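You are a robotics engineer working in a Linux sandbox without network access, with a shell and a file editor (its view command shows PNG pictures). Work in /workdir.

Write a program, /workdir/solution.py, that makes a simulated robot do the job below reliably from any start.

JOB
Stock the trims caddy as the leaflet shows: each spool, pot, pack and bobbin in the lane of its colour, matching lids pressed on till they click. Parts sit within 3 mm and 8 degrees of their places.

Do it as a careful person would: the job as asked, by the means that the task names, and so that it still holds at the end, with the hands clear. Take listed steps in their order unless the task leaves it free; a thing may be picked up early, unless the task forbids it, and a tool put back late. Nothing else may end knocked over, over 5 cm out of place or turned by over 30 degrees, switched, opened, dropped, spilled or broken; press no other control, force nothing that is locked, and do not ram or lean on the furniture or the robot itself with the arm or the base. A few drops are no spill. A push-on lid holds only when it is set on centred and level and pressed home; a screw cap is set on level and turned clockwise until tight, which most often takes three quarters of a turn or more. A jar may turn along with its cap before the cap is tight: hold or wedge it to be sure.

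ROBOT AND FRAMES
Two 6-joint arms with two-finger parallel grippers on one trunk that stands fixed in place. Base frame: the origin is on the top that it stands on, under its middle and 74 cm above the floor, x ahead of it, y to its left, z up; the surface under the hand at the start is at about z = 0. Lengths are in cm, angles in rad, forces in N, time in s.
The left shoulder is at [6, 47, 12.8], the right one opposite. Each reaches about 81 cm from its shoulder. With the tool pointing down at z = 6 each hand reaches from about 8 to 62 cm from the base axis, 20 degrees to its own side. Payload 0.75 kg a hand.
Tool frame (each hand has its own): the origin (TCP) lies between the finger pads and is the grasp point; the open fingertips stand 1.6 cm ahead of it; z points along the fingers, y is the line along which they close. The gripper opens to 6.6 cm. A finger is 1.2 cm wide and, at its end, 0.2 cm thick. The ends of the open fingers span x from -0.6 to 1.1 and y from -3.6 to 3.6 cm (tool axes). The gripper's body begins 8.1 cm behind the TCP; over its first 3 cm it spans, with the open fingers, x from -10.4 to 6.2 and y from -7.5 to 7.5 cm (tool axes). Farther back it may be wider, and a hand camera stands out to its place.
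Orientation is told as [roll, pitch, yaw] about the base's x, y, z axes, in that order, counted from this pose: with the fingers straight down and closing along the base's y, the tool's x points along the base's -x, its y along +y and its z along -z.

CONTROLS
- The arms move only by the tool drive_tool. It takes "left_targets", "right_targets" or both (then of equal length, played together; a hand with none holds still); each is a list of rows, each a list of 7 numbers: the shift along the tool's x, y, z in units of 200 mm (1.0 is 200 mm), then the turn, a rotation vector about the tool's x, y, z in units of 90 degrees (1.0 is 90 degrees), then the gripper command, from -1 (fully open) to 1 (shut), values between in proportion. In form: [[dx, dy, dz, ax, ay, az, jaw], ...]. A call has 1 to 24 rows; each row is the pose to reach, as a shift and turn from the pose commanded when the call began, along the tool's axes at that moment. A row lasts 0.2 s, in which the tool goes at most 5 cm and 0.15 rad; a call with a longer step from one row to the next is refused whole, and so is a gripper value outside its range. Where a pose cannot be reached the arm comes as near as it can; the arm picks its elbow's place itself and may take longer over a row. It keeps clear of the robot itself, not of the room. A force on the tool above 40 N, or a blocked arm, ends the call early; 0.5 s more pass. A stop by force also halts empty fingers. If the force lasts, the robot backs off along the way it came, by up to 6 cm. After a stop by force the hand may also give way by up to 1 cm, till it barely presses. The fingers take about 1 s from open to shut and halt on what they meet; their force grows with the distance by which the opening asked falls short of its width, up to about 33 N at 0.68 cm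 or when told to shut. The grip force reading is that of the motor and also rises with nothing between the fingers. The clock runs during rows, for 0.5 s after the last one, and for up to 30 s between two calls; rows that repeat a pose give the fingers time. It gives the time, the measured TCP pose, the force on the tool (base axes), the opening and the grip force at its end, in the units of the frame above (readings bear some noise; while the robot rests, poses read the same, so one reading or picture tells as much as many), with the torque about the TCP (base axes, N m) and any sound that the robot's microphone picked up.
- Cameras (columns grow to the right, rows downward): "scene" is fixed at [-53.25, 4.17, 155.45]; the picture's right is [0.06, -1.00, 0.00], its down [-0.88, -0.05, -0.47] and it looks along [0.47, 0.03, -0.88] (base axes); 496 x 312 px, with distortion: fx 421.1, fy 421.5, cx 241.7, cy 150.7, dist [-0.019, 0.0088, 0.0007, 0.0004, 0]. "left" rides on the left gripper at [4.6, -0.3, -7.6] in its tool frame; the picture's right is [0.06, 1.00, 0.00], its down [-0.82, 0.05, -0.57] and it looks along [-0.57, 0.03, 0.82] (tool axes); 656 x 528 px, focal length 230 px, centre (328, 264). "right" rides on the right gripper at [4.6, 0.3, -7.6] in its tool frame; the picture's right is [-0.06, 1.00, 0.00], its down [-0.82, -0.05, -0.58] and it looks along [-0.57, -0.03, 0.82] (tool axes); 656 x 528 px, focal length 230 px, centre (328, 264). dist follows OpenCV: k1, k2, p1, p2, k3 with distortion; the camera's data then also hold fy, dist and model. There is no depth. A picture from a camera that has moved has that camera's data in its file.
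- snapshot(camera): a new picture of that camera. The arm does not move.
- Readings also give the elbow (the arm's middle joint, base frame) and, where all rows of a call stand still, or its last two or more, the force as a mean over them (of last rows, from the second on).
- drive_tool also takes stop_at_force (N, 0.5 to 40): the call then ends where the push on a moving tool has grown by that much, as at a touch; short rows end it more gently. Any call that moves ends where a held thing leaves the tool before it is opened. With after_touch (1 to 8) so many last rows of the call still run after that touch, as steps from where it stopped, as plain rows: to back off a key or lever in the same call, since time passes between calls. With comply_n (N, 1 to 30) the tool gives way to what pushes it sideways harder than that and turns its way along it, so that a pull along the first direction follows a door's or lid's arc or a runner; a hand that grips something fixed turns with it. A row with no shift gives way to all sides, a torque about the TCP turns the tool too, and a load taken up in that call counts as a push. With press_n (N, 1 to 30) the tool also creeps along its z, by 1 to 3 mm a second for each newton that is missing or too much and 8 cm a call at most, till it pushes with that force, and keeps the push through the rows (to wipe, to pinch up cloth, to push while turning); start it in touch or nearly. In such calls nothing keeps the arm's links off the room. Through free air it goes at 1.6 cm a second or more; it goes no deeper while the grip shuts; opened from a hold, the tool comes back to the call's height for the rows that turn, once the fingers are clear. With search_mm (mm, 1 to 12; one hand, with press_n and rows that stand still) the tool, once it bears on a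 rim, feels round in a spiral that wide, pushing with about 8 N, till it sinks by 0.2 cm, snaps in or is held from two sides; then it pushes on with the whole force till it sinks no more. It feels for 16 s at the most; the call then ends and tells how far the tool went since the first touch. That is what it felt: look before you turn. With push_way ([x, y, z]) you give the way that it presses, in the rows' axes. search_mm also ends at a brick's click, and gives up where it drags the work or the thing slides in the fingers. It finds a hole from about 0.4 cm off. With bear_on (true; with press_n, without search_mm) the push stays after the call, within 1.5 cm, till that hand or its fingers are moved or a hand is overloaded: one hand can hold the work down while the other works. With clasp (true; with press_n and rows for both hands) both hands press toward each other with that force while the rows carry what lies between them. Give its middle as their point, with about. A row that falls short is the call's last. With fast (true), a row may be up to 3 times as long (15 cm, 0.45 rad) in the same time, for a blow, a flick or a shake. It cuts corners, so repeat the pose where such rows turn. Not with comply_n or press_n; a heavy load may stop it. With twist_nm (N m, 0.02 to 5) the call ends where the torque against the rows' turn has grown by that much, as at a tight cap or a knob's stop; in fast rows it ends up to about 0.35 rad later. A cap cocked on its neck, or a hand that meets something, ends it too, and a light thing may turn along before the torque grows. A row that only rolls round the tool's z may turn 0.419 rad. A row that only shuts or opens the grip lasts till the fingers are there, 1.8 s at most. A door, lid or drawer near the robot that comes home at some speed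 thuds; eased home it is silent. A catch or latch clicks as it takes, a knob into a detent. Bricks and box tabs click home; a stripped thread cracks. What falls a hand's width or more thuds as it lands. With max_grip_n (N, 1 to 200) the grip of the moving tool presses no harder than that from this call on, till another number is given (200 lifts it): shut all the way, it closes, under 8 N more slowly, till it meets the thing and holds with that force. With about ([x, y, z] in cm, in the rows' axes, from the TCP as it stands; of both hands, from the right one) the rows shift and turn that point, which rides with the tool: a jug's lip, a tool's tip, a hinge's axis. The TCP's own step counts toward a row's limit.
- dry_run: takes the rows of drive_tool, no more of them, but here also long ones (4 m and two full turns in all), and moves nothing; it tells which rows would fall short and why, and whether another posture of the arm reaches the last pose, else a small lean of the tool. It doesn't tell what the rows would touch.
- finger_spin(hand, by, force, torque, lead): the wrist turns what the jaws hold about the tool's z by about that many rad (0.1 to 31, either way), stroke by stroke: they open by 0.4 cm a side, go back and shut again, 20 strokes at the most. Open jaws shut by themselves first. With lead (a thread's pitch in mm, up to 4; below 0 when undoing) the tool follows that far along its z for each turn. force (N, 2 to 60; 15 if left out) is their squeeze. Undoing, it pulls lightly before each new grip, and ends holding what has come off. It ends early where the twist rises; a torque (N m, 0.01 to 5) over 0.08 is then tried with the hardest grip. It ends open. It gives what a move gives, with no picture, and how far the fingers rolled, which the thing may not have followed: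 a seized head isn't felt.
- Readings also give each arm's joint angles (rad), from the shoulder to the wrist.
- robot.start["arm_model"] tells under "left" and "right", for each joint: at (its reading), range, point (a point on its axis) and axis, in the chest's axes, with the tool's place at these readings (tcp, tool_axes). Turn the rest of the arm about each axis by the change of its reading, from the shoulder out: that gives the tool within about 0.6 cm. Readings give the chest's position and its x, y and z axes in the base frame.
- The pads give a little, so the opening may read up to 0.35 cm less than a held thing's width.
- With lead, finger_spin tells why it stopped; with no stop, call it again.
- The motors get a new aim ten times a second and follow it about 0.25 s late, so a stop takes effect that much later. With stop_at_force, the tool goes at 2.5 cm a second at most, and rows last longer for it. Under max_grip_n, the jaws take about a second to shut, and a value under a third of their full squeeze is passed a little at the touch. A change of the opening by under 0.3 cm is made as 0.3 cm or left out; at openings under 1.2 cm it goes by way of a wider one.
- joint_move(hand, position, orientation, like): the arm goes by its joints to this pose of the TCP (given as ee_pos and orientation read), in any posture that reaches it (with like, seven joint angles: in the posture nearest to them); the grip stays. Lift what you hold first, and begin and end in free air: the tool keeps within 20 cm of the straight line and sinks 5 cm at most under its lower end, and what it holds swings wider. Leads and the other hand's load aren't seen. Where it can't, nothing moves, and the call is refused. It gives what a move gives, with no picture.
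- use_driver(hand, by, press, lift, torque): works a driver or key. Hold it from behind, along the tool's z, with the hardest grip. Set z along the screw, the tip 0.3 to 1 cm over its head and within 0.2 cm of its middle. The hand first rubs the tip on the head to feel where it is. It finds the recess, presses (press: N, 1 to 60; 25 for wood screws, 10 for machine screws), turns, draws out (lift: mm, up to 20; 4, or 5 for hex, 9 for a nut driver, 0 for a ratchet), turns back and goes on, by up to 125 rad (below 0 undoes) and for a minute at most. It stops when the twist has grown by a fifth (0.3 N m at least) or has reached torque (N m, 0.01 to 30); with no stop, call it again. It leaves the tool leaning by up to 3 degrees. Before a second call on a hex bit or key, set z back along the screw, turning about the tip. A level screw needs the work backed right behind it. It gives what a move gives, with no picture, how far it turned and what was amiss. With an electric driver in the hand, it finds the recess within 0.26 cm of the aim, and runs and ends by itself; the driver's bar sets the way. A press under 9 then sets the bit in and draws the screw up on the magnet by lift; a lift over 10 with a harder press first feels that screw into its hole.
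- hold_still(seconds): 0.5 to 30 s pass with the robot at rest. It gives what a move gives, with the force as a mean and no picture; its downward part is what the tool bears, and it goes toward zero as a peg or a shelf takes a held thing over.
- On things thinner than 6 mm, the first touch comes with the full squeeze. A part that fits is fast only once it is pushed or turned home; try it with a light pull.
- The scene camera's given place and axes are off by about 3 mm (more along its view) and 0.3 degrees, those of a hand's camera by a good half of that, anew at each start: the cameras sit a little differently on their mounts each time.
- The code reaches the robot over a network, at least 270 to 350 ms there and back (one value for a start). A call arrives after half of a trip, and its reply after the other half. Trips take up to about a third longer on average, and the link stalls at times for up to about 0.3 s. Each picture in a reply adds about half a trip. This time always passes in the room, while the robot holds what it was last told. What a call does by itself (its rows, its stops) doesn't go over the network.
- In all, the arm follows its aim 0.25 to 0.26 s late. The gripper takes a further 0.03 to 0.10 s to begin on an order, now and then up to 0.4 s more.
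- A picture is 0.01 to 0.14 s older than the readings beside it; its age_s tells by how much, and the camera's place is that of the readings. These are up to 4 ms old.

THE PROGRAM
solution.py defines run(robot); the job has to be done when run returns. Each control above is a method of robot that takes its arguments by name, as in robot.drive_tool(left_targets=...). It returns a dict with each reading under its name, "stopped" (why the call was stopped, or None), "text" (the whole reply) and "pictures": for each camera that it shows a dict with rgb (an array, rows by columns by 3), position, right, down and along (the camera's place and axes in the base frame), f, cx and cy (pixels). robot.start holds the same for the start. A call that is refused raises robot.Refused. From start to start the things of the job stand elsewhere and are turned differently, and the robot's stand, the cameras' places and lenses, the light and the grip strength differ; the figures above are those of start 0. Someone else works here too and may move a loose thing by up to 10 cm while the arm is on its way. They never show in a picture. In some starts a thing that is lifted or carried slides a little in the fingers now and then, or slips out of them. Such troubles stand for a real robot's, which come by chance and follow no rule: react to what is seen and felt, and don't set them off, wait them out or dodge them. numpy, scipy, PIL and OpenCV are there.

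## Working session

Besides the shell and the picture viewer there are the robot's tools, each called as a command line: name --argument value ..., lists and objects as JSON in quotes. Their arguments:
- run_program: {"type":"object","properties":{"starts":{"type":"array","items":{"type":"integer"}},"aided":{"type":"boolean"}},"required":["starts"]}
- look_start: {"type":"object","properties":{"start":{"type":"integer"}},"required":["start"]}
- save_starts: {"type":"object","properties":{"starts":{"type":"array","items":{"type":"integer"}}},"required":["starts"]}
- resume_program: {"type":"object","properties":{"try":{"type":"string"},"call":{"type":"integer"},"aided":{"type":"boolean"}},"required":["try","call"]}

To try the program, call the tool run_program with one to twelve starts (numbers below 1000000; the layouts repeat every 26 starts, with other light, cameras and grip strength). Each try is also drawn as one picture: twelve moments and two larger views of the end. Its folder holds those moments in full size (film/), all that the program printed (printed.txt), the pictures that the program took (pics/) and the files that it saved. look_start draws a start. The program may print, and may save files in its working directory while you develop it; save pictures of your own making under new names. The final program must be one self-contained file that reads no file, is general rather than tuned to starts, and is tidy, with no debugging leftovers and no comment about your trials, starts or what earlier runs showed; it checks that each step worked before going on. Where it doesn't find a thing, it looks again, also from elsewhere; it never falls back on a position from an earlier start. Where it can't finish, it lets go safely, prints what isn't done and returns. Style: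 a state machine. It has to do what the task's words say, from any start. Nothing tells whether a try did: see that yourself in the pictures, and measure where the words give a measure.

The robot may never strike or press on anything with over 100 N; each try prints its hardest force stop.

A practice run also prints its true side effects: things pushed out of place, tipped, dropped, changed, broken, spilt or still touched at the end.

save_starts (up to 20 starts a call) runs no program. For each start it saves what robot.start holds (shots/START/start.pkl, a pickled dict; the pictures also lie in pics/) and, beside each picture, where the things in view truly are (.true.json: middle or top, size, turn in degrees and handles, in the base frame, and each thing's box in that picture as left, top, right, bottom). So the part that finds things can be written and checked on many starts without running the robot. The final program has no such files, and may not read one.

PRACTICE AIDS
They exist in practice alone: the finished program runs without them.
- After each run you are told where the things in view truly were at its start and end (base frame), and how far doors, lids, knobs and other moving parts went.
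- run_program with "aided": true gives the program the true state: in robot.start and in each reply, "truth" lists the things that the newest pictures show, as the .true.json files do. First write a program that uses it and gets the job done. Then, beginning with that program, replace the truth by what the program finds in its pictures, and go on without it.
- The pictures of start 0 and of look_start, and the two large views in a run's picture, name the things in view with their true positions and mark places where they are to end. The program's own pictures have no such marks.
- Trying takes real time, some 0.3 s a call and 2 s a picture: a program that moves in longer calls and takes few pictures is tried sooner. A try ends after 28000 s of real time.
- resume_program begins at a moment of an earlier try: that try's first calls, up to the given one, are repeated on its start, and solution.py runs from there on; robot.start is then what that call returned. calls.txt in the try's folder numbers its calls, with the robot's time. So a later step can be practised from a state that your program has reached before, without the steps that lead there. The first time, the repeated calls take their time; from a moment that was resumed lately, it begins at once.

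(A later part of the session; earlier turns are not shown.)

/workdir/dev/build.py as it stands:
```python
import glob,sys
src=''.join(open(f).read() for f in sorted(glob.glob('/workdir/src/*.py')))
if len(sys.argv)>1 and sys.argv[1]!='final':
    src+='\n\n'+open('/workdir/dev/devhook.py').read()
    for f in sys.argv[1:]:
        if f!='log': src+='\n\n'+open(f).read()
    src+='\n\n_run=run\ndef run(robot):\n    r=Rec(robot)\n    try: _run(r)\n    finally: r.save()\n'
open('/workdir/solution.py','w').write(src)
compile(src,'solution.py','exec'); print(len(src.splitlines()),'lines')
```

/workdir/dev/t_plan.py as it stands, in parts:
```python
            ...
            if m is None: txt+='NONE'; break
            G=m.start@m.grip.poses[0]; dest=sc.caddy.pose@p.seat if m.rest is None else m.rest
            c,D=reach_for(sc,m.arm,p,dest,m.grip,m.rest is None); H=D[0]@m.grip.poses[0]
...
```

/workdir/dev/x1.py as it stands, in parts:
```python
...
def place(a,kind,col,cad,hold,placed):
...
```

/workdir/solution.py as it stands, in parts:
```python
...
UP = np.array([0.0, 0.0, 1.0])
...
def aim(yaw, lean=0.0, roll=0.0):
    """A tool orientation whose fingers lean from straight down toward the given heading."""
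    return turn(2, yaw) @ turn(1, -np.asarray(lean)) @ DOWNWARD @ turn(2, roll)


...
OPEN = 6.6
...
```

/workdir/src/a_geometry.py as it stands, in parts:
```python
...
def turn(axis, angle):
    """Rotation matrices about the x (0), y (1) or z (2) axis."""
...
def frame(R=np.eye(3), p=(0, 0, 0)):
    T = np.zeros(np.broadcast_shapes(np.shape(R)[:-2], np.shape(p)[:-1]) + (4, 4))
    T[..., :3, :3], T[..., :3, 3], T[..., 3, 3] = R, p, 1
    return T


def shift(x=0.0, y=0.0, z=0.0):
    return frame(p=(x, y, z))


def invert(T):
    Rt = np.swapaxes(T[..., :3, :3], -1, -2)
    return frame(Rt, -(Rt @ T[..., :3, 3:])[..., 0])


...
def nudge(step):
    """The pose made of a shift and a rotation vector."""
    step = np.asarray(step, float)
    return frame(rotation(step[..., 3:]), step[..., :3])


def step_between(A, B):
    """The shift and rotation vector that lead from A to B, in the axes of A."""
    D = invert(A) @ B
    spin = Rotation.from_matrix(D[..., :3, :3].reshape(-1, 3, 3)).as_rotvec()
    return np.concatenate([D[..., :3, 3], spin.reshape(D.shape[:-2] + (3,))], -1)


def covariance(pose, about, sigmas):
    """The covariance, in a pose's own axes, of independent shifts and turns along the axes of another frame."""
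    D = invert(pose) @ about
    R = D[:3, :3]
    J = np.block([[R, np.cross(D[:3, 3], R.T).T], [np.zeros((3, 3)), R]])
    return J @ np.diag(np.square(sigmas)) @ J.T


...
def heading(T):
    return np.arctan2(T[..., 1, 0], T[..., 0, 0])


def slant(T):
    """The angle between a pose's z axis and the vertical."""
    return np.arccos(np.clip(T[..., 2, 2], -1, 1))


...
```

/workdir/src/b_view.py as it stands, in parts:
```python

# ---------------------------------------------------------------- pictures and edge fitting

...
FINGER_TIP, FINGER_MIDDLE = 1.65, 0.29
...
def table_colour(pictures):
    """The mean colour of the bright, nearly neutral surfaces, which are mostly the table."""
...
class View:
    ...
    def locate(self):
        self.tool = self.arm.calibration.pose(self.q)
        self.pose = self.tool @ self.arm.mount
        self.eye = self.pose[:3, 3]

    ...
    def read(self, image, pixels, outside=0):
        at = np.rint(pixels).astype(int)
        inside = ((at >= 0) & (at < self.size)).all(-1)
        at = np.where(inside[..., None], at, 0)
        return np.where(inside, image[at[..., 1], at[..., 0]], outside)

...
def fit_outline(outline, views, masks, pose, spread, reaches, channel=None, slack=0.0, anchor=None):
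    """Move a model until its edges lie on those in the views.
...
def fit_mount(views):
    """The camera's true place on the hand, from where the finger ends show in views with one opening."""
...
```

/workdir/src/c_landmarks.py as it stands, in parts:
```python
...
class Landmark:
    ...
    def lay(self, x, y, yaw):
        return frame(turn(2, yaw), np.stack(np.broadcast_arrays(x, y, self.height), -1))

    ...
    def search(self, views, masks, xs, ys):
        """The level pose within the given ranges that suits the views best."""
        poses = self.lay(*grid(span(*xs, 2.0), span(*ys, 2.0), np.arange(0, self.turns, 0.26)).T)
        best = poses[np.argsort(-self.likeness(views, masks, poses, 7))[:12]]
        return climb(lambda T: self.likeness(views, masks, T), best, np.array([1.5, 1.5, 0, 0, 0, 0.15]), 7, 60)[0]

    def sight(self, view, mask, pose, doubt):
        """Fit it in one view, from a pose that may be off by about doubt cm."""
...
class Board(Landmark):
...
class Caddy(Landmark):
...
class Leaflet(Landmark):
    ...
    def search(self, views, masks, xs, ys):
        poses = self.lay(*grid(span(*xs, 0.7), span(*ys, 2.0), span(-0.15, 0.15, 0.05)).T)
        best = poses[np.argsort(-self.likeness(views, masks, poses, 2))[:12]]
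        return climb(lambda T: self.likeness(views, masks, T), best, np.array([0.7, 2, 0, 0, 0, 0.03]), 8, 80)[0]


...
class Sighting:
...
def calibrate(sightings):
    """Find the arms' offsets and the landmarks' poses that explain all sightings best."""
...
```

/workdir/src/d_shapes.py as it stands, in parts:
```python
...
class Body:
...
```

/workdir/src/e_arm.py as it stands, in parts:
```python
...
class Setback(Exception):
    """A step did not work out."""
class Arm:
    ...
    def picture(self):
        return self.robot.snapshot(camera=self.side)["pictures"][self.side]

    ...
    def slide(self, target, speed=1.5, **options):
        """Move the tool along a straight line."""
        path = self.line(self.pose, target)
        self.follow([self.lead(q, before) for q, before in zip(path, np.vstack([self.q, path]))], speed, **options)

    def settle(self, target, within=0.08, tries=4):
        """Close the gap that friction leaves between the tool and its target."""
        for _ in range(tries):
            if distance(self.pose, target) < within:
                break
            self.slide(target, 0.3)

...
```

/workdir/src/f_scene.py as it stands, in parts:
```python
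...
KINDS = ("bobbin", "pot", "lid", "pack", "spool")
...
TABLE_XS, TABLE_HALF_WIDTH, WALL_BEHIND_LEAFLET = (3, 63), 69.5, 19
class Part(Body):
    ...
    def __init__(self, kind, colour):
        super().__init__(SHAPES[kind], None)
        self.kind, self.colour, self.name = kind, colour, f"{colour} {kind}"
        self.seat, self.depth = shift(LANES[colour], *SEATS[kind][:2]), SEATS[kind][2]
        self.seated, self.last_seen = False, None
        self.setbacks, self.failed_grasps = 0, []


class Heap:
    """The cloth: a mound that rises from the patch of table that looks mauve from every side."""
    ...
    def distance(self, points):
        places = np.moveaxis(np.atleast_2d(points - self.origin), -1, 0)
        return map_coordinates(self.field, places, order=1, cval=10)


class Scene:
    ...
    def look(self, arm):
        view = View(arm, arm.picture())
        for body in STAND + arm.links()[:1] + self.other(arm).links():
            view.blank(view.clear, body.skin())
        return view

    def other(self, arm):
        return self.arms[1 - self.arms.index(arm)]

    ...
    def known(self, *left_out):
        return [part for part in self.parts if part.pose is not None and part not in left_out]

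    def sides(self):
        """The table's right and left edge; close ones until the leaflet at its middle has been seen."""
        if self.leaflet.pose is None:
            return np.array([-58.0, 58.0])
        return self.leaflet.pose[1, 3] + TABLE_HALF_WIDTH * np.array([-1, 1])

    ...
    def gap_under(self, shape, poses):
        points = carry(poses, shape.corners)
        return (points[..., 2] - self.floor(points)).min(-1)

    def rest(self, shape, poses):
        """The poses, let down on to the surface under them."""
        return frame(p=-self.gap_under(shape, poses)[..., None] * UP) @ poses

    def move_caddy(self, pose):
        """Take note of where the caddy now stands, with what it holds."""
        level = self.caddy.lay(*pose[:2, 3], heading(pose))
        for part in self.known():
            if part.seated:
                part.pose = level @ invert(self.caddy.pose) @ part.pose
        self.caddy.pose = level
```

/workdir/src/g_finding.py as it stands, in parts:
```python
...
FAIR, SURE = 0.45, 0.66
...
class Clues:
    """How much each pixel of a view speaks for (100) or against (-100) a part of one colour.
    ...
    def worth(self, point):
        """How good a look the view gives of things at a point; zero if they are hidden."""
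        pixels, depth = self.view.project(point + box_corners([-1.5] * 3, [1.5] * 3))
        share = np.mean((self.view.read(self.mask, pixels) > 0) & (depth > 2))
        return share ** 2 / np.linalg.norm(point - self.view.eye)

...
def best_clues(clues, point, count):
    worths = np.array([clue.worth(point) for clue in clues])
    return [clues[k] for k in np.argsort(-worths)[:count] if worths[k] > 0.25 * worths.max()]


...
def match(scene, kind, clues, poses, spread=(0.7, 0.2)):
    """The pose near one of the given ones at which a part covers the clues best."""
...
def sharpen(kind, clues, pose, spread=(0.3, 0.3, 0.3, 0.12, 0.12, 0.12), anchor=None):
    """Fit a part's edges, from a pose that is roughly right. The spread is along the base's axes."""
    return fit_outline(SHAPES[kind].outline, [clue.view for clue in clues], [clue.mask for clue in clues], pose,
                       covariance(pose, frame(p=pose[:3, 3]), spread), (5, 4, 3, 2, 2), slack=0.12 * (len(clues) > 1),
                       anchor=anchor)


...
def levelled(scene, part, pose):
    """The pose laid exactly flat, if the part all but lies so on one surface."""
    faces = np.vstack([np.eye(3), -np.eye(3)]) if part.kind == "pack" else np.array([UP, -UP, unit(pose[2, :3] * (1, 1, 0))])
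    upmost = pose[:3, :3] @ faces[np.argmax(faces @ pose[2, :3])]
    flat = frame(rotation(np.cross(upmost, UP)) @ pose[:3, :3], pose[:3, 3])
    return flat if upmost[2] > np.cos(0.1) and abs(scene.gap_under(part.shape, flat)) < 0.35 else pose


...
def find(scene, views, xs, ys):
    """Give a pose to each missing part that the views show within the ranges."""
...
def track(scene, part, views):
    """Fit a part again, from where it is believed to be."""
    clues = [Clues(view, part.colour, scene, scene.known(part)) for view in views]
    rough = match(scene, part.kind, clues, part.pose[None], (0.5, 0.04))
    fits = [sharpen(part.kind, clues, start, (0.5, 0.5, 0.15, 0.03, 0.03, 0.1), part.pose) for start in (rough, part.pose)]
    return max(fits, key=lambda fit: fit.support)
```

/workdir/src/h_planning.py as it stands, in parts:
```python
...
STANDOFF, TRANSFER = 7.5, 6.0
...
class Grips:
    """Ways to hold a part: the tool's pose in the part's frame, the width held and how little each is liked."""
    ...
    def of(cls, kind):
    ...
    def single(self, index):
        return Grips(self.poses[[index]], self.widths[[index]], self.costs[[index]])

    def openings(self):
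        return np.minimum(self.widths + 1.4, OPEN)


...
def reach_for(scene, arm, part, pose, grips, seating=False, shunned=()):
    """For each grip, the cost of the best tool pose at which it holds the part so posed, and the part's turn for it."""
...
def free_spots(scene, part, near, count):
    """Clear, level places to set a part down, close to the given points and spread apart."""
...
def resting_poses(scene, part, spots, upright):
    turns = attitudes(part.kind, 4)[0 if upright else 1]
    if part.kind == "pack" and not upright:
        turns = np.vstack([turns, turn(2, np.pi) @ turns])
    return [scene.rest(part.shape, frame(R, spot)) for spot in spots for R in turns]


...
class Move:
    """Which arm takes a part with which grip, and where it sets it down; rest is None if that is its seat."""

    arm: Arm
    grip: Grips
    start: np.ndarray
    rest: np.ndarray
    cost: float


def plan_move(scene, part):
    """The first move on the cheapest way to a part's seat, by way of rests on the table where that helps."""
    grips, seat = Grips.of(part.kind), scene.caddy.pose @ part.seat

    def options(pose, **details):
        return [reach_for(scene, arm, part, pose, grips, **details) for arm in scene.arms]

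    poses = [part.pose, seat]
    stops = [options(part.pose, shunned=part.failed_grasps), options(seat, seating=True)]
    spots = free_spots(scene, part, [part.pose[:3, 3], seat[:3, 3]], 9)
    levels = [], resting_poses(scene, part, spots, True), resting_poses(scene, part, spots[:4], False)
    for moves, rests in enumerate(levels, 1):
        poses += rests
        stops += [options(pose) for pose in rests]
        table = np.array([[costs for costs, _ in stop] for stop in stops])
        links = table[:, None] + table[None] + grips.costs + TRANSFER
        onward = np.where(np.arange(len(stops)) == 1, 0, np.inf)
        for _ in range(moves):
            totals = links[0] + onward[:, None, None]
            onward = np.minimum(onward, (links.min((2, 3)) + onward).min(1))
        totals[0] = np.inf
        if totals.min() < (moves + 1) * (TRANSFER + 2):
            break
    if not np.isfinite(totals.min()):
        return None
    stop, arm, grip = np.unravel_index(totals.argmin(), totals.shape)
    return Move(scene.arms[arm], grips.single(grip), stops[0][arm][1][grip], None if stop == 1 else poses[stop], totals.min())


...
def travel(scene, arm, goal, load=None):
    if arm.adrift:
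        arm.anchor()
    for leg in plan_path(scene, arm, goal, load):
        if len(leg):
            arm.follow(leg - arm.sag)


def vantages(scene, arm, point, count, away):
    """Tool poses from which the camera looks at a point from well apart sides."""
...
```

```bash
cd /workdir && cat >> src/g_finding.py <<'E'


def fit_held(part, view, hold):
    """Fit the part between the fingers, where it may have slid since it was at hold."""
    anchor, pinch = view.tool @ hold, view.tool @ shift(FINGER_MIDDLE, 0, 1.2)
    masks = [view.mask()]

    def fit(start, spread):
        return fit_outline(part.shape.outline, [view], masks, start, covariance(anchor, pinch, spread),
                           (7, 5, 3, 2, 2), anchor=anchor)

    firm = fit(anchor, (0.15, 0.08, 0.15, 0.02, 0.04, 0.02))
    starts = [shift(z=-drop) @ pinch @ frame(turn(1, swing)) @ invert(pinch) @ anchor
              for drop, swing in product((-0.4, 0, 0.4, 0.8), (-0.25, 0, 0.25))]
    slid = max((fit(start, (0.6, 0.08, 0.6, 0.03, 0.25, 0.03)) for start in starts), key=lambda fit: fit.support)
    return slid if slid.support > firm.support + 0.08 else firm


def fit_seated(scene, part, view, caddy_pose):
    """Fit a part on its seat, allowing for it to stand too high."""
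    seat = caddy_pose @ part.seat
    others = [other for other in scene.known(part) if np.linalg.norm(other.pose[:3, 3] - view.eye)
              < np.linalg.norm(seat[:3, 3] - view.eye)]
    return fit_outline(part.shape.outline, [view], [view.mask(others)], seat, (0.1, 0.1, 0.5, 0.04, 0.04, 0.04),
                       (8, 6, 4, 3, 2, 2))
E
cat > src/i_survey.py <<'E'


# ---------------------------------------------------------------- surveying the table

# Views are listed for the left arm as x, y, z, yaw and lean, and mirrored for the right one.
PARKED = (33, 42, 21, 0, 0)
OVERVIEW = (31, 10, 21, 0, 0)
ROUND_CADDY = ((2, 4, 15, -1.3, 0.17), (-6, 2, 14, -0.44, 0.52), (0, 9, 16, 0.44, 0), (0, 6, 12, -1.92, 0.35))
SWEEP = ((19, 14, 20, 0, 0), (17, 24, 15, -0.9, -0.1), (28, 36, 18, 0, 0), (36, 20, 21, 0, 0), (44, 15, 21, 0, 0.26),
         (47, 28, 21, 0, 0.26), (46, 41, 21, 0, 0.2), (34, 42, 18, 1.3, 0), (33, 29, 19, -1.3, 0))
CADDY_XS, CADDY_YS = (10, 48), (-26, 26)


def view_pose(arm, x, y, z, yaw, lean):
    side = np.sign(arm.shoulder[1])
    return frame(aim(yaw * side, lean), (x, y * side, z))


def park(scene, arm):
    if distance(arm.pose, view_pose(arm, *PARKED)) > 3:
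        arm.opening = OPEN
        travel(scene, arm, view_pose(arm, *PARKED))


def tour(scene, arm, poses):
    """Views from those of the poses that the arm can get to."""
    park(scene, scene.other(arm))
    arm.opening, views = OPEN, []
    for pose in poses:
        try:
            travel(scene, arm, pose)
            views.append(scene.look(arm))
        except Setback:
            continue
    return views


def search_caddy(view, mask):
    """A caddy found afresh in a view and its fit, if it shows there."""
    caddy = Caddy()
    fit = caddy.sight(view, mask, caddy.search([view], [mask], CADDY_XS, CADDY_YS), 1.2)
    caddy.pose = caddy.lay(*fit.pose[:2, 3], heading(fit.pose))
    return (caddy, fit) if fit.support > 0.38 and fit.count > 150 else None


def first_views(scene, arm, offset):
    """Views of the caddy from several sides and of the arm's half of the table."""
    views = tour(scene, arm, [shift(*offset) @ view_pose(arm, *OVERVIEW)])
    if not views:
        raise Setback("the middle of the table cannot be seen")
    middle = scene.caddy.search(views, [views[0].mask()], CADDY_XS, CADDY_YS)[:2, 3]
    views += tour(scene, arm, [shift(*middle) @ view_pose(arm, *place) for place in ROUND_CADDY]
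                  + [shift(*offset) @ view_pose(arm, *place) for place in SWEEP])
    arm.mount = fit_mount(views)
    return views


def caddy_sightings(views):
    """Calibrate an arm on the caddy. If that is moved between two views, it counts as a new landmark."""
    sightings, caddy = [], None
    for index, view in enumerate(views):
        view.locate()
        mask = view.mask()
        fit = caddy and caddy.sight(view, mask, caddy.pose, 0.8 if len(sightings) < 4 else 0.35)
        if not fit or (fit.support < 0.3 and fit.count > 100):
            caddy, fit = search_caddy(view, mask) or (caddy, None)
        if fit and fit.support > 0.35 and fit.count > 40:
            sightings.append(Sighting.of(view, caddy, fit))
            if index < 5:
                calibrate(sightings)
    if len(sightings) < 3:
        raise Setback("the caddy cannot be made out")
    calibrate(sightings)
    return sightings


def board_sightings(views):
    for view in views:
        view.locate()
    board, masks = Board(), [view.mask() for view in views]
    board.pose = board.search(views, masks, (22, 46), np.sign(views[0].arm.shoulder[1]) * np.array([12, 46]))
    fits = [board.sight(view, mask, board.pose, 0.35) for view, mask in zip(views, masks)]
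    return [Sighting.of(view, board, fit) for view, fit in zip(views, fits) if fit.support > 0.3 and fit.count > 40]


def survey(scene, offset):
    """Calibrate both arms and find everything on the table."""
    views, on_caddy, on_boards = [], [], []
    for arm in scene.arms:
        own = first_views(scene, arm, offset)
        on_caddy += caddy_sightings(own)
        on_boards += board_sightings(own[-len(SWEEP):])
        views += own
    for earlier, later in zip(on_caddy, on_caddy[1:]):
        change = step_between(earlier.landmark.pose, later.landmark.pose)
        if np.linalg.norm(change[:3]) < 2.2 and abs(change[5]) < 0.1:
            later.landmark = earlier.landmark
    calibrate(on_caddy + on_boards)
    for view in views:
        view.locate()
    scene.caddy, scene.boards = on_caddy[-1].landmark, list({sighting.landmark: None for sighting in on_boards})
    scene.cloth = Heap(views)
    scene.leaflet.pose = scene.leaflet.search(views, [view.mask() for view in views], (40, 62), (-18, 18))
    find(scene, views, TABLE_XS, 0.88 * scene.sides())
E
cat > src/j_job.py <<'E'


# ---------------------------------------------------------------- the job

MOST_SETBACKS, MOST_SEARCHES = 9, 4


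class Job:
    """The state machine. Each state is a method that returns the next one, or None at the end."""

    def __init__(self, robot):
        self.robot, self.scene = robot, Scene(robot)
        self.arm = self.scene.arms[0]
        self.part = self.move = self.hold = self.place = None
        self.surveys = self.inspections = self.setbacks_running = 0

    def run(self):
        state = self.wake
        while state:
            try:
                state, self.setbacks_running = state(), 0
            except (Setback, self.robot.Refused) as setback:
                print(f"{self.part.name if self.part else 'survey'}: {setback}")
                self.setbacks_running += 1
                if self.part:
                    self.part.setbacks += 1
                state = self.recover if self.setbacks_running < 4 else self.finish if state != self.finish else None
        left = [part.name for part in self.scene.parts if not part.seated]
        print("Not done: " + ", ".join(left) if left else "The caddy is stocked.")

    # ------------------------------------------------------------ states

    def wake(self):
        """Bring both arms to their parking places and set their cameras' white balance."""
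        for arm in self.scene.arms:
            travel(self.scene, arm, view_pose(arm, *PARKED))
            arm.table_colour = table_colour([arm.picture()["rgb"], self.robot.start["pictures"][arm.side]["rgb"]])
        return self.survey

    def survey(self):
        self.surveys += 1
        if self.surveys > 3:
            return self.finish
        survey(self.scene, [(0, 0, 0), (-5, 0, 2), (3, 0, 3)][self.surveys - 1])
        return self.choose

    def choose(self):
        """Take the next part in the leaflet's order, once every part that went missing has been looked for."""
        for self.part in self.scene.parts:
            if self.part.pose is None and self.part.searches < 2:
                return self.seek
        waiting = [part for part in self.scene.parts if not part.seated and part.setbacks < MOST_SETBACKS
                   and (part.pose is not None or part.searches < MOST_SEARCHES)
                   and (part.kind != "lid" or self.scene.part("pot", part.colour).seated)]
        if not waiting:
            self.part = None
            return self.inspect
        self.part = min(waiting, key=lambda part: (KINDS.index(part.kind), part.setbacks // 3))
        return self.seek if self.part.pose is None else self.approach

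    def seek(self):
        """Look for a part round the place where it was last seen, or else all over the table."""
        scene, part = self.scene, self.part
        part.searches += 1
        if part.last_seen is not None and part.searches % 2:
            views = self.look_round(part.last_seen, 4, 19 + part.searches)
            xs, ys = part.last_seen[:2, None] + (-15, 15)
        else:
            views, offset = [], shift(*(part.searches - 2) * np.array([-1, 0, 1.0]))
            for self.arm in (self.arm, scene.other(self.arm)):
                views += tour(scene, self.arm, [offset @ view_pose(self.arm, *place) for place in (OVERVIEW, *SWEEP)])
            xs, ys = TABLE_XS, 0.88 * scene.sides()
        self.review(views)
        find(scene, views, xs, ys)
        return self.choose

    def approach(self):
        """Bring a hand over the part and see that it is still there."""
        scene, part = self.scene, self.part
        self.move = plan_move(scene, part)
        if self.move is None:
            part.lose()
            raise Setback("there is no way to take it to its place")
        self.arm = arm = self.move.arm
        park(scene, scene.other(arm))
        arm.opening = OPEN
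        travel(scene, arm, self.move.tool(part.pose) @ shift(z=-STANDOFF))
        views = [scene.look(arm)]
        if self.caddy_has_moved(views[0]):
            return self.find_caddy
        self.follow_part(views)
        arm.opening = self.move.grip.openings()[0]
        arm.slide(self.move.tool(part.pose) @ shift(z=-3.8))
        self.follow_part(views + [scene.look(arm)])
        return self.grasp

    def grasp(self):
        arm, part, grip = self.arm, self.part, self.move.grip
        target = self.move.tool(part.pose)
        part.failed_grasps.append(target)
        arm.slide(target @ shift(z=-1.3), 0.8)
        arm.slide(target, 0.5)
        arm.settle(target)
        miss = step_between(target, arm.pose)
        part.lose()
        if np.linalg.norm(miss[:3]) > 0.5:
            raise Setback("the fingers met something on the way")
        arm.grip(0)
        if not -0.55 < arm.gap - grip.widths[0] < 0.15:
            arm.grip(grip.openings()[0])
            raise Setback("the fingers did not close on it")
        self.hold = invert(grip.poses[0] @ nudge(miss * (1, 0, 1, 0, 1, 0)))
        arm.slide(shift(z=2.5) @ arm.pose, 0.8)
        arm.slide(shift(z=3) @ arm.pose)
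        part.failed_grasps.pop()
        self.look_at_load()
        return self.carry

    def carry(self):
        """Bring the part over its seat, or over a rest on the table if it has to be taken anew."""
        scene, arm, part = self.scene, self.arm, self.part
        grip = Grips(invert(self.hold)[None], self.move.grip.widths, np.zeros(1))
        seating = self.move.rest is None and part.setbacks < MOST_SETBACKS
        goal = scene.caddy.pose @ part.seat if seating else self.move.rest
        costs, turned = ([np.inf], None) if goal is None else reach_for(scene, arm, part, goal, grip, seating)
        if costs[0] > self.move.cost + 8:
            seating, turned = False, [any_rest(scene, arm, part, grip)]
        travel(scene, arm, shift(z=STANDOFF if seating else 4) @ turned[0] @ grip.poses[0], carry(self.hold, part.shape.skin))
        view = self.look_at_load()
        if self.caddy_has_moved(view):
            return self.find_caddy
        self.place = invert(scene.caddy.pose) @ turned[0] if seating else turned[0]
        return self.insert if seating else self.set_down

    def set_down(self):
        arm, target = self.arm, self.place @ invert(self.hold)
        arm.slide(shift(z=1) @ target, 0.8)
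        arm.slide(shift(z=-0.15) @ target, 0.3)
        self.part.pose, self.part.failed_grasps = shift(*(arm.pose @ self.hold - self.place)[:2, 3]) @ self.place, []
        self.part.transfers += 1
        self.part.setbacks += self.part.transfers > 3
        self.let_go()
        return self.choose

    def insert(self):
        """Lower the part on to its pin or into its pocket, aiming by a picture that shows both."""
        scene, arm, part = self.scene, self.arm, self.part
        seat = scene.caddy.pose @ self.place

        def lower(height, speed=0.3):
            """Send the foot to a height over the mouth of its seat, and tell at what height it ends."""
            arm.slide(shift(z=part.depth + height) @ seat @ invert(self.hold), speed)
            return (arm.pose @ self.hold - seat)[2, 3] - part.depth

        for peck in range(4):
            lower(2.3, 0.8)
            view = self.look_at_load()
            fit = scene.caddy.sight(view, self.mask(view), scene.caddy.pose, 0.2)
            if fit.support < 0.35:
                return self.find_caddy
            scene.move_caddy(fit.pose)
            seat = fit.pose @ self.place
            for height in (1.6, 0.95, 0.3):
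                lower(height)
            reached = lower(-0.45)
            if reached > -0.25 and part.kind != "lid":
                reached = lower(-0.9)
            if reached > -0.35 and peck > 1 and part.kind != "lid":
                arm.press(4, search_mm=3)
                reached = (arm.pose @ self.hold - seat)[2, 3] - part.depth
            if reached < -0.35 or (part.kind == "lid" and reached < -0.15):
                lower(-part.depth - 0.1, 0.4)
                return self.press if part.kind == "lid" else self.release
            lower(4, 0.8)
        raise Setback("it does not go in")

    def press(self):
        arm = self.arm
        for force in (18, 30, 30):
            if not arm.snapped:
                arm.press(force)
        if not arm.snapped:
            raise Setback("it did not click")
        return self.release

    def release(self):
        """Let go of the part and see that it sits where it should."""
        part = self.part
        part.last_seen = (self.arm.pose @ self.hold)[:3, 3]
        self.let_go()
        if not self.check_seat(part, [self.scene.look(self.arm)]):
            raise Setback("it does not show in its place")
        print(f"{part.name}: in place")
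        return self.choose

    def find_caddy(self):
        """Find the caddy again, from higher up."""
        scene, arm = self.scene, self.arm
        load = carry(self.hold, self.part.shape.skin) if arm.holding else None
        middle = scene.caddy.pose[:3, 3]
        for dx, dy in ((0, 6), (-7, 12), (7, 12)):
            try:
                travel(scene, arm, shift(*middle[:2]) @ view_pose(arm, 4 + dx, dy, 20, -0.3, 0.2), load)
            except Setback:
                continue
            view = scene.look(arm)
            found = search_caddy(view, self.mask(view, seated=False))
            if found:
                scene.move_caddy(found[1].pose)
                return self.carry if arm.holding else self.choose
        raise Setback("the caddy is not to be seen")

    def inspect(self):
        """Look over the whole caddy once more, and go back to whatever is not in its place."""
        self.inspections += 1
        seated = [part for part in self.scene.parts if part.seated]
        if self.inspections > 3 or not seated:
            return self.finish
        views = self.look_round(self.scene.caddy.pose[:3, 3], 4, 22)
        for part in seated:
            covered = part.kind == "pot" and self.scene.part("lid", part.colour).seated
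            if not covered and not self.check_seat(part, views):
                print(f"{part.name}: needs a closer look")
                part.lose()
        return self.finish if all(part.seated for part in seated) else self.choose

    def recover(self):
        """Get clear after a setback, and go on with the part if it is still in the hand."""
        arm, part = self.arm, self.part
        if self.scene.leaflet.pose is None:
            return self.survey
        if arm.holding:
            arm.slide(shift(z=max(0.0, 10 - (arm.pose @ self.hold)[2, 3])) @ arm.pose, 0.8)
            return self.carry if part.setbacks < MOST_SETBACKS + 3 else self.finish
        if arm.opening == 0:
            part.last_seen = arm.pose[:3, 3] * (1, 1, 0) + 2 * UP
            arm.grip(self.move.grip.openings()[0])
        if arm.pose[2, 3] < 9:
            arm.slide(arm.pose @ shift(z=-3.5), 0.8)
        return self.choose

    def finish(self):
        """Lower whatever is still held, let go and take both hands away."""
        arm = self.arm
        if arm.holding:
            gap = self.scene.gap_under(self.part.shape, arm.pose @ self.hold)
            arm.slide(shift(z=-gap) @ arm.pose, 0.5, stop_at_force=15)
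            self.let_go()
        for arm in (arm, self.scene.other(arm)):
            park(self.scene, arm)

    # ------------------------------------------------------------ steps that several states share

    def mask(self, view, seated=True):
        """Where a view is free of the fingers, their load and the parts."""
        load = [Body(self.part.shape, view.tool @ self.hold)] if self.arm.holding else []
        return view.mask(load + [part for part in self.scene.known() if seated or not part.seated])

    def caddy_has_moved(self, view):
        fit = self.scene.caddy.sight(view, self.mask(view), self.scene.caddy.pose, 0.35)
        if fit.count > 150 and fit.support > 0.45:
            self.scene.move_caddy(fit.pose)
        return fit.count > 150 and fit.support < 0.3

    def follow_part(self, views):
        fit = track(self.scene, self.part, views)
        if fit.support < FAIR or distance(fit.pose, self.part.pose) > 1.5:
            self.part.lose()
            raise Setback("it is not where it was")
        self.part.pose = levelled(self.scene, self.part, fit.pose)

    def look_at_load(self):
        view = self.scene.look(self.arm)
        fit = fit_held(self.part, view, self.hold)
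        if not self.arm.holding:
            raise Setback("it has slipped out")
        if fit.support > 0.3:
            self.hold = invert(view.tool) @ fit.pose
        self.arm.snapped = False
        return view

    def let_go(self):
        arm = self.arm
        arm.grip(self.move.grip.openings()[0])
        arm.slide(arm.pose @ shift(z=-2.5), 0.6)
        arm.slide(arm.pose @ shift(z=-3))

    def look_round(self, point, count, away):
        """Views of a point from several sides, by the arm that is nearer to it."""
        self.arm = min(self.scene.arms, key=lambda arm: np.linalg.norm(point - arm.shoulder) - 8 * (arm is self.arm))
        park(self.scene, self.scene.other(self.arm))
        return tour(self.scene, self.arm, vantages(self.scene, self.arm, point, count, away))

    def check_seat(self, part, views):
        """Whether some view shows the part on its seat; if so it is noted as seated."""
        for view in views:
            caddy = self.scene.caddy.sight(view, self.mask(view), self.scene.caddy.pose, 0.25)
            fit = fit_seated(self.scene, part, view, caddy.pose)
            error = step_between(caddy.pose @ part.seat, fit.pose)
            if (caddy.support > 0.3 and fit.support > FAIR and fit.count > 30 and np.linalg.norm(error[:3]) < 0.3
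                    and np.linalg.norm(error[3:]) < 0.12):
                part.seated, part.pose = True, self.scene.caddy.pose @ part.seat
                return True
        return False

    def review(self, views):
        """Bring the scene up to date with new views: the caddy, missing parts on their seats and moved parts."""
        scene = self.scene
        for view in views:
            found = self.caddy_has_moved(view) and search_caddy(view, self.mask(view, seated=False))
            if found:
                scene.move_caddy(found[1].pose)
        for part in scene.parts:
            if part.pose is None:
                self.check_seat(part, views)
            elif not part.seated and has_gone(scene, part, views):
                part.lose()


def run(robot):
    Job(robot).run()
E
python - <<'E'
s=open('src/f_scene.py').read()
s=s.replace('''        self.setbacks, self.failed_grasps = 0, []
''','''        self.setbacks = self.searches = self.transfers = 0
        self.failed_grasps = []

    def lose(self):
        self.pose, self.last_seen, self.seated, self.searches = None, self.pose[:3, 3], False, 0
''')
open('src/f_scene.py','w').write(s)
s=open('src/g_finding.py').read()
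s=s.replace('''def fit_held(''','''def has_gone(scene, part, views):
    """Whether several views have a good look at a part's place and it does not show there."""
    middle = part.pose[:3, 3]
    clues = best_clues([Clues(view, part.colour, scene, scene.known(part)) for view in views], middle, 4)
    if len(clues) < 2 or clues[1].worth(middle) < 1 / 45:
        return False
    return sharpen(part.kind, clues, match(scene, part.kind, clues, part.pose[None], (0.4, 0.04))).support < FAIR


def fit_held(''')
open('src/g_finding.py','w').write(s)
s=open('src/h_planning.py').read()
s=s.replace('''    """Which arm takes a part with which grip, and where it sets it down; rest is None if that is its seat."""

    arm: Arm
    grip: Grips
    start: np.ndarray
    rest: np.ndarray
    cost: float
''','''    """Which arm takes a part, with which grip from which side, and where it sets it down (None for its seat)."""

    arm: Arm
    grip: Grips
    side: np.ndarray
    rest: np.ndarray
    cost: float

    def tool(self, pose):
        return pose @ self.side @ self.grip.poses[0]
''')
s=s.replace('''    return Move(scene.arms[arm], grips.single(grip), stops[0][arm][1][grip], None if stop == 1 else poses[stop], totals.min())
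''','''    return Move(scene.arms[arm], grips.single(grip), invert(part.pose) @ stops[0][arm][1][grip],
                None if stop == 1 else poses[stop], table[stop, arm, grip])


def any_rest(scene, arm, part, grip):
    """The best pose at which a part can be set down from the grip that it is held in; upright if possible."""
    spots = free_spots(scene, part, [arm.pose[:3, 3]], 8)
    for upright in (True, False):
        options = [reach_for(scene, arm, part, pose, grip) for pose in resting_poses(scene, part, spots, upright)]
        costs, turned = min(options, key=lambda option: option[0][0], default=([np.inf], None))
        if np.isfinite(costs[0]):
            return turned[0]
    raise Setback("there is nowhere to set it down")
''')
open('src/h_planning.py','w').write(s)
s=open('dev/t_plan.py').read().replace("m.start@m.grip.poses[0]","m.tool(p.pose)"); open('dev/t_plan.py','w').write(s)
E
cat > dev/devhook.py <<'E'
import pickle,time,os,traceback
np.set_printoptions(suppress=True,linewidth=170,precision=2)
_print=print
TRACE=open('trace.txt','w') if os.path.basename(os.getcwd())[:3].isdigit() else open('/dev/null','w')
def trace(*a): _print(*a,file=TRACE,flush=True)
def print(*a):
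    trace('>>>',*a)
    if 'in place' not in a[0]: _print(*a)
class Rec:
    def __init__(s,robot):
        s.robot=robot; s.start=robot.start; s.Refused=robot.Refused; s.last={k:v for k,v in robot.start.items() if k!='pictures'}; s.n=0; s.truth={}; s.npic=0
        s.f=open('log.pkl','wb'); s.put(dict(kind='start',r=robot.start)); globals()['REC']=s; s.see(robot.start)
    def see(s,r):
        for t in r.get('truth') or []: s.truth[t['name']]=dict(t,n=s.n)
    def put(s,e): pickle.dump(e,s.f); s.f.flush()
    def note(s,**k): s.put(dict(kind='note',n=s.n,**k))
    def save(s): s.f.close()
    def __getattr__(s,name):
        def call(**k):
            r=getattr(s.robot,name)(**k); s.n+=1; s.see(r)
            if name!='snapshot': s.last=r
            e=dict(r); e.pop('text',None)
            if r.get('stopped') or r.get('heard'): trace('   #%d'%s.n,name,r.get('stopped'),r.get('heard'))
            if name=='snapshot': e['pictures']={c:{a:(cv2.imencode('.jpg',b,[cv2.IMWRITE_JPEG_QUALITY,97,cv2.IMWRITE_JPEG_SAMPLING_FACTOR,cv2.IMWRITE_JPEG_SAMPLING_FACTOR_444])[1].tobytes() if a=='rgb' else b) for a,b in p.items()} for c,p in r['pictures'].items()}
            s.put(dict(kind=name,n=s.n,args=k,r=e)); return r
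        return call
_NAMES={'bobbin':'%s plastic bobbin','pot':'%s ring pot','lid':'%s pot lid','pack':'%s hook tape pack','spool':'%s trims spool'}
def _true(part):
    t=REC.truth.get(_NAMES[part.kind]%part.colour); c=REC.truth.get('trims caddy')
    if not t or not c: return ''
    e=carry(invert(frame(turn(2,np.radians(c['yaw'])),c['centre'][:2]+[1.8])@part.seat),np.array([t['centre']]))[0]
    return 'true %s %s|%d'%('seat' if np.hypot(*e[:2])<2 else 'at',e.round(1) if np.hypot(*e[:2])<2 else t['centre'],t['tilt'])
def _dump(job):
    sc=job.scene
    return dict(arms={a.side:(a.calibration.offsets,a.mount,a.table_colour,a.q,a.gap) for a in sc.arms},caddy=sc.caddy.pose,boards=[b.pose for b in sc.boards],leaflet=sc.leaflet.pose,parts=[(p.pose,p.seated) for p in sc.parts],part=job.part and sc.parts.index(job.part),hold=job.hold,place=job.place,arm=job.arm.side)
def _wrap_state(name):
    f=getattr(Job,name)
    def g(self):
        globals()['JOB']=self; REC.note(tag='state',state=name,**_dump(self))
        trace('[%d %.0fs] %s'%(REC.n,REC.last['t'],name),self.part.name if self.part and name in('approach','seek') else '',_true(self.part) if self.part and name in('approach','release','choose','seek') else '')
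        try: r=f(self)
        except Setback: raise
        except Exception: trace(traceback.format_exc()); raise
        if name=='survey' and self.scene.cloth: REC.note(tag='cloth',cloth=self.scene.cloth.__dict__)
        return r
    setattr(Job,name,g)
for _n in('wake','survey','choose','seek','approach','grasp','carry','set_down','insert','press','release','find_caddy','inspect','recover','finish'):
    if hasattr(Job,_n): _wrap_state(_n)
def _wrap(name,after,owner=None):
    f=getattr(owner,name) if owner else globals()[name]
    def g(*a,**k):
        r=f(*a,**k); after(r,*a,**k); return r
    if owner: setattr(owner,name,g)
    else: globals()[name]=g
_mm=np.array([10,10,10,57.3,57.3,57.3])
_wrap('look',lambda v,sc,a:(setattr(v,'n',REC.n),REC.note(tag='view',**_dump(JOB))),Scene)
_wrap('track',lambda f,sc,p,v:trace('   track #%d %.2f/%d'%(v[-1].n,f.support,f.count),(step_between(p.pose,f.pose)*_mm).round(1)))
_wrap('fit_held',lambda f,p,v,h:trace('   held #%d %.2f/%d'%(v.n,f.support,f.count),(step_between(v.tool@h,f.pose)*_mm).round(1),_true(p)))
_wrap('fit_seated',lambda f,sc,p,v,c:trace('   seated? %s #%d %.2f/%d'%(p.name,v.n,f.support,f.count),(step_between(c@p.seat,f.pose)*_mm).round(1),_true(p)))
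_wrap('sight',lambda f,l,v,m,P,d:trace('   %s #%d %.2f/%d'%(type(l).__name__,v.n,f.support,f.count),(step_between(P,f.pose)*_mm).round(1)),Landmark)
_wrap('plan_move',lambda m,sc,p:m and trace('   plan',m.arm.side,'cost %.1f lean %.0f'%(m.cost,180-np.degrees(slant(m.tool(p.pose)))),'grip',m.grip.poses[0][:3,3],'%.0f'%(180-np.degrees(slant(m.grip.poses[0]))),'rest',None if m.rest is None else (m.rest[:3,3].round(),round(np.degrees(slant(m.rest))))))
_wrap('identify',lambda r,sc,ps,c,s:r and trace('   found',r[0].name,'%.2f'%r[1].support,r[1].pose[:3,3],'%.0f'%np.degrees(slant(r[1].pose)),_true(r[0])))
_wrap('fit_mount',lambda m,v:trace('   mount',m[:3,3]))
def _slid(r,a,T,speed=1.5,**k):
    if speed<=.5: trace('      slide #%d z %.2f'%(REC.n,T[2,3]),((a.pose-T)[:3,3]*10).round(1),a.force,'gap',a.gap)
_wrap('slide',_slid,Arm)
_wrap('press',lambda r,a,F,**k:trace('      press',F,k,a.pose[:3,3],a.force),Arm)
E
python dev/build.py log && git add -A >/dev/null && git commit -qm "first full job" && echo ok
```

```text
1981 linesbash: git: command not found
```

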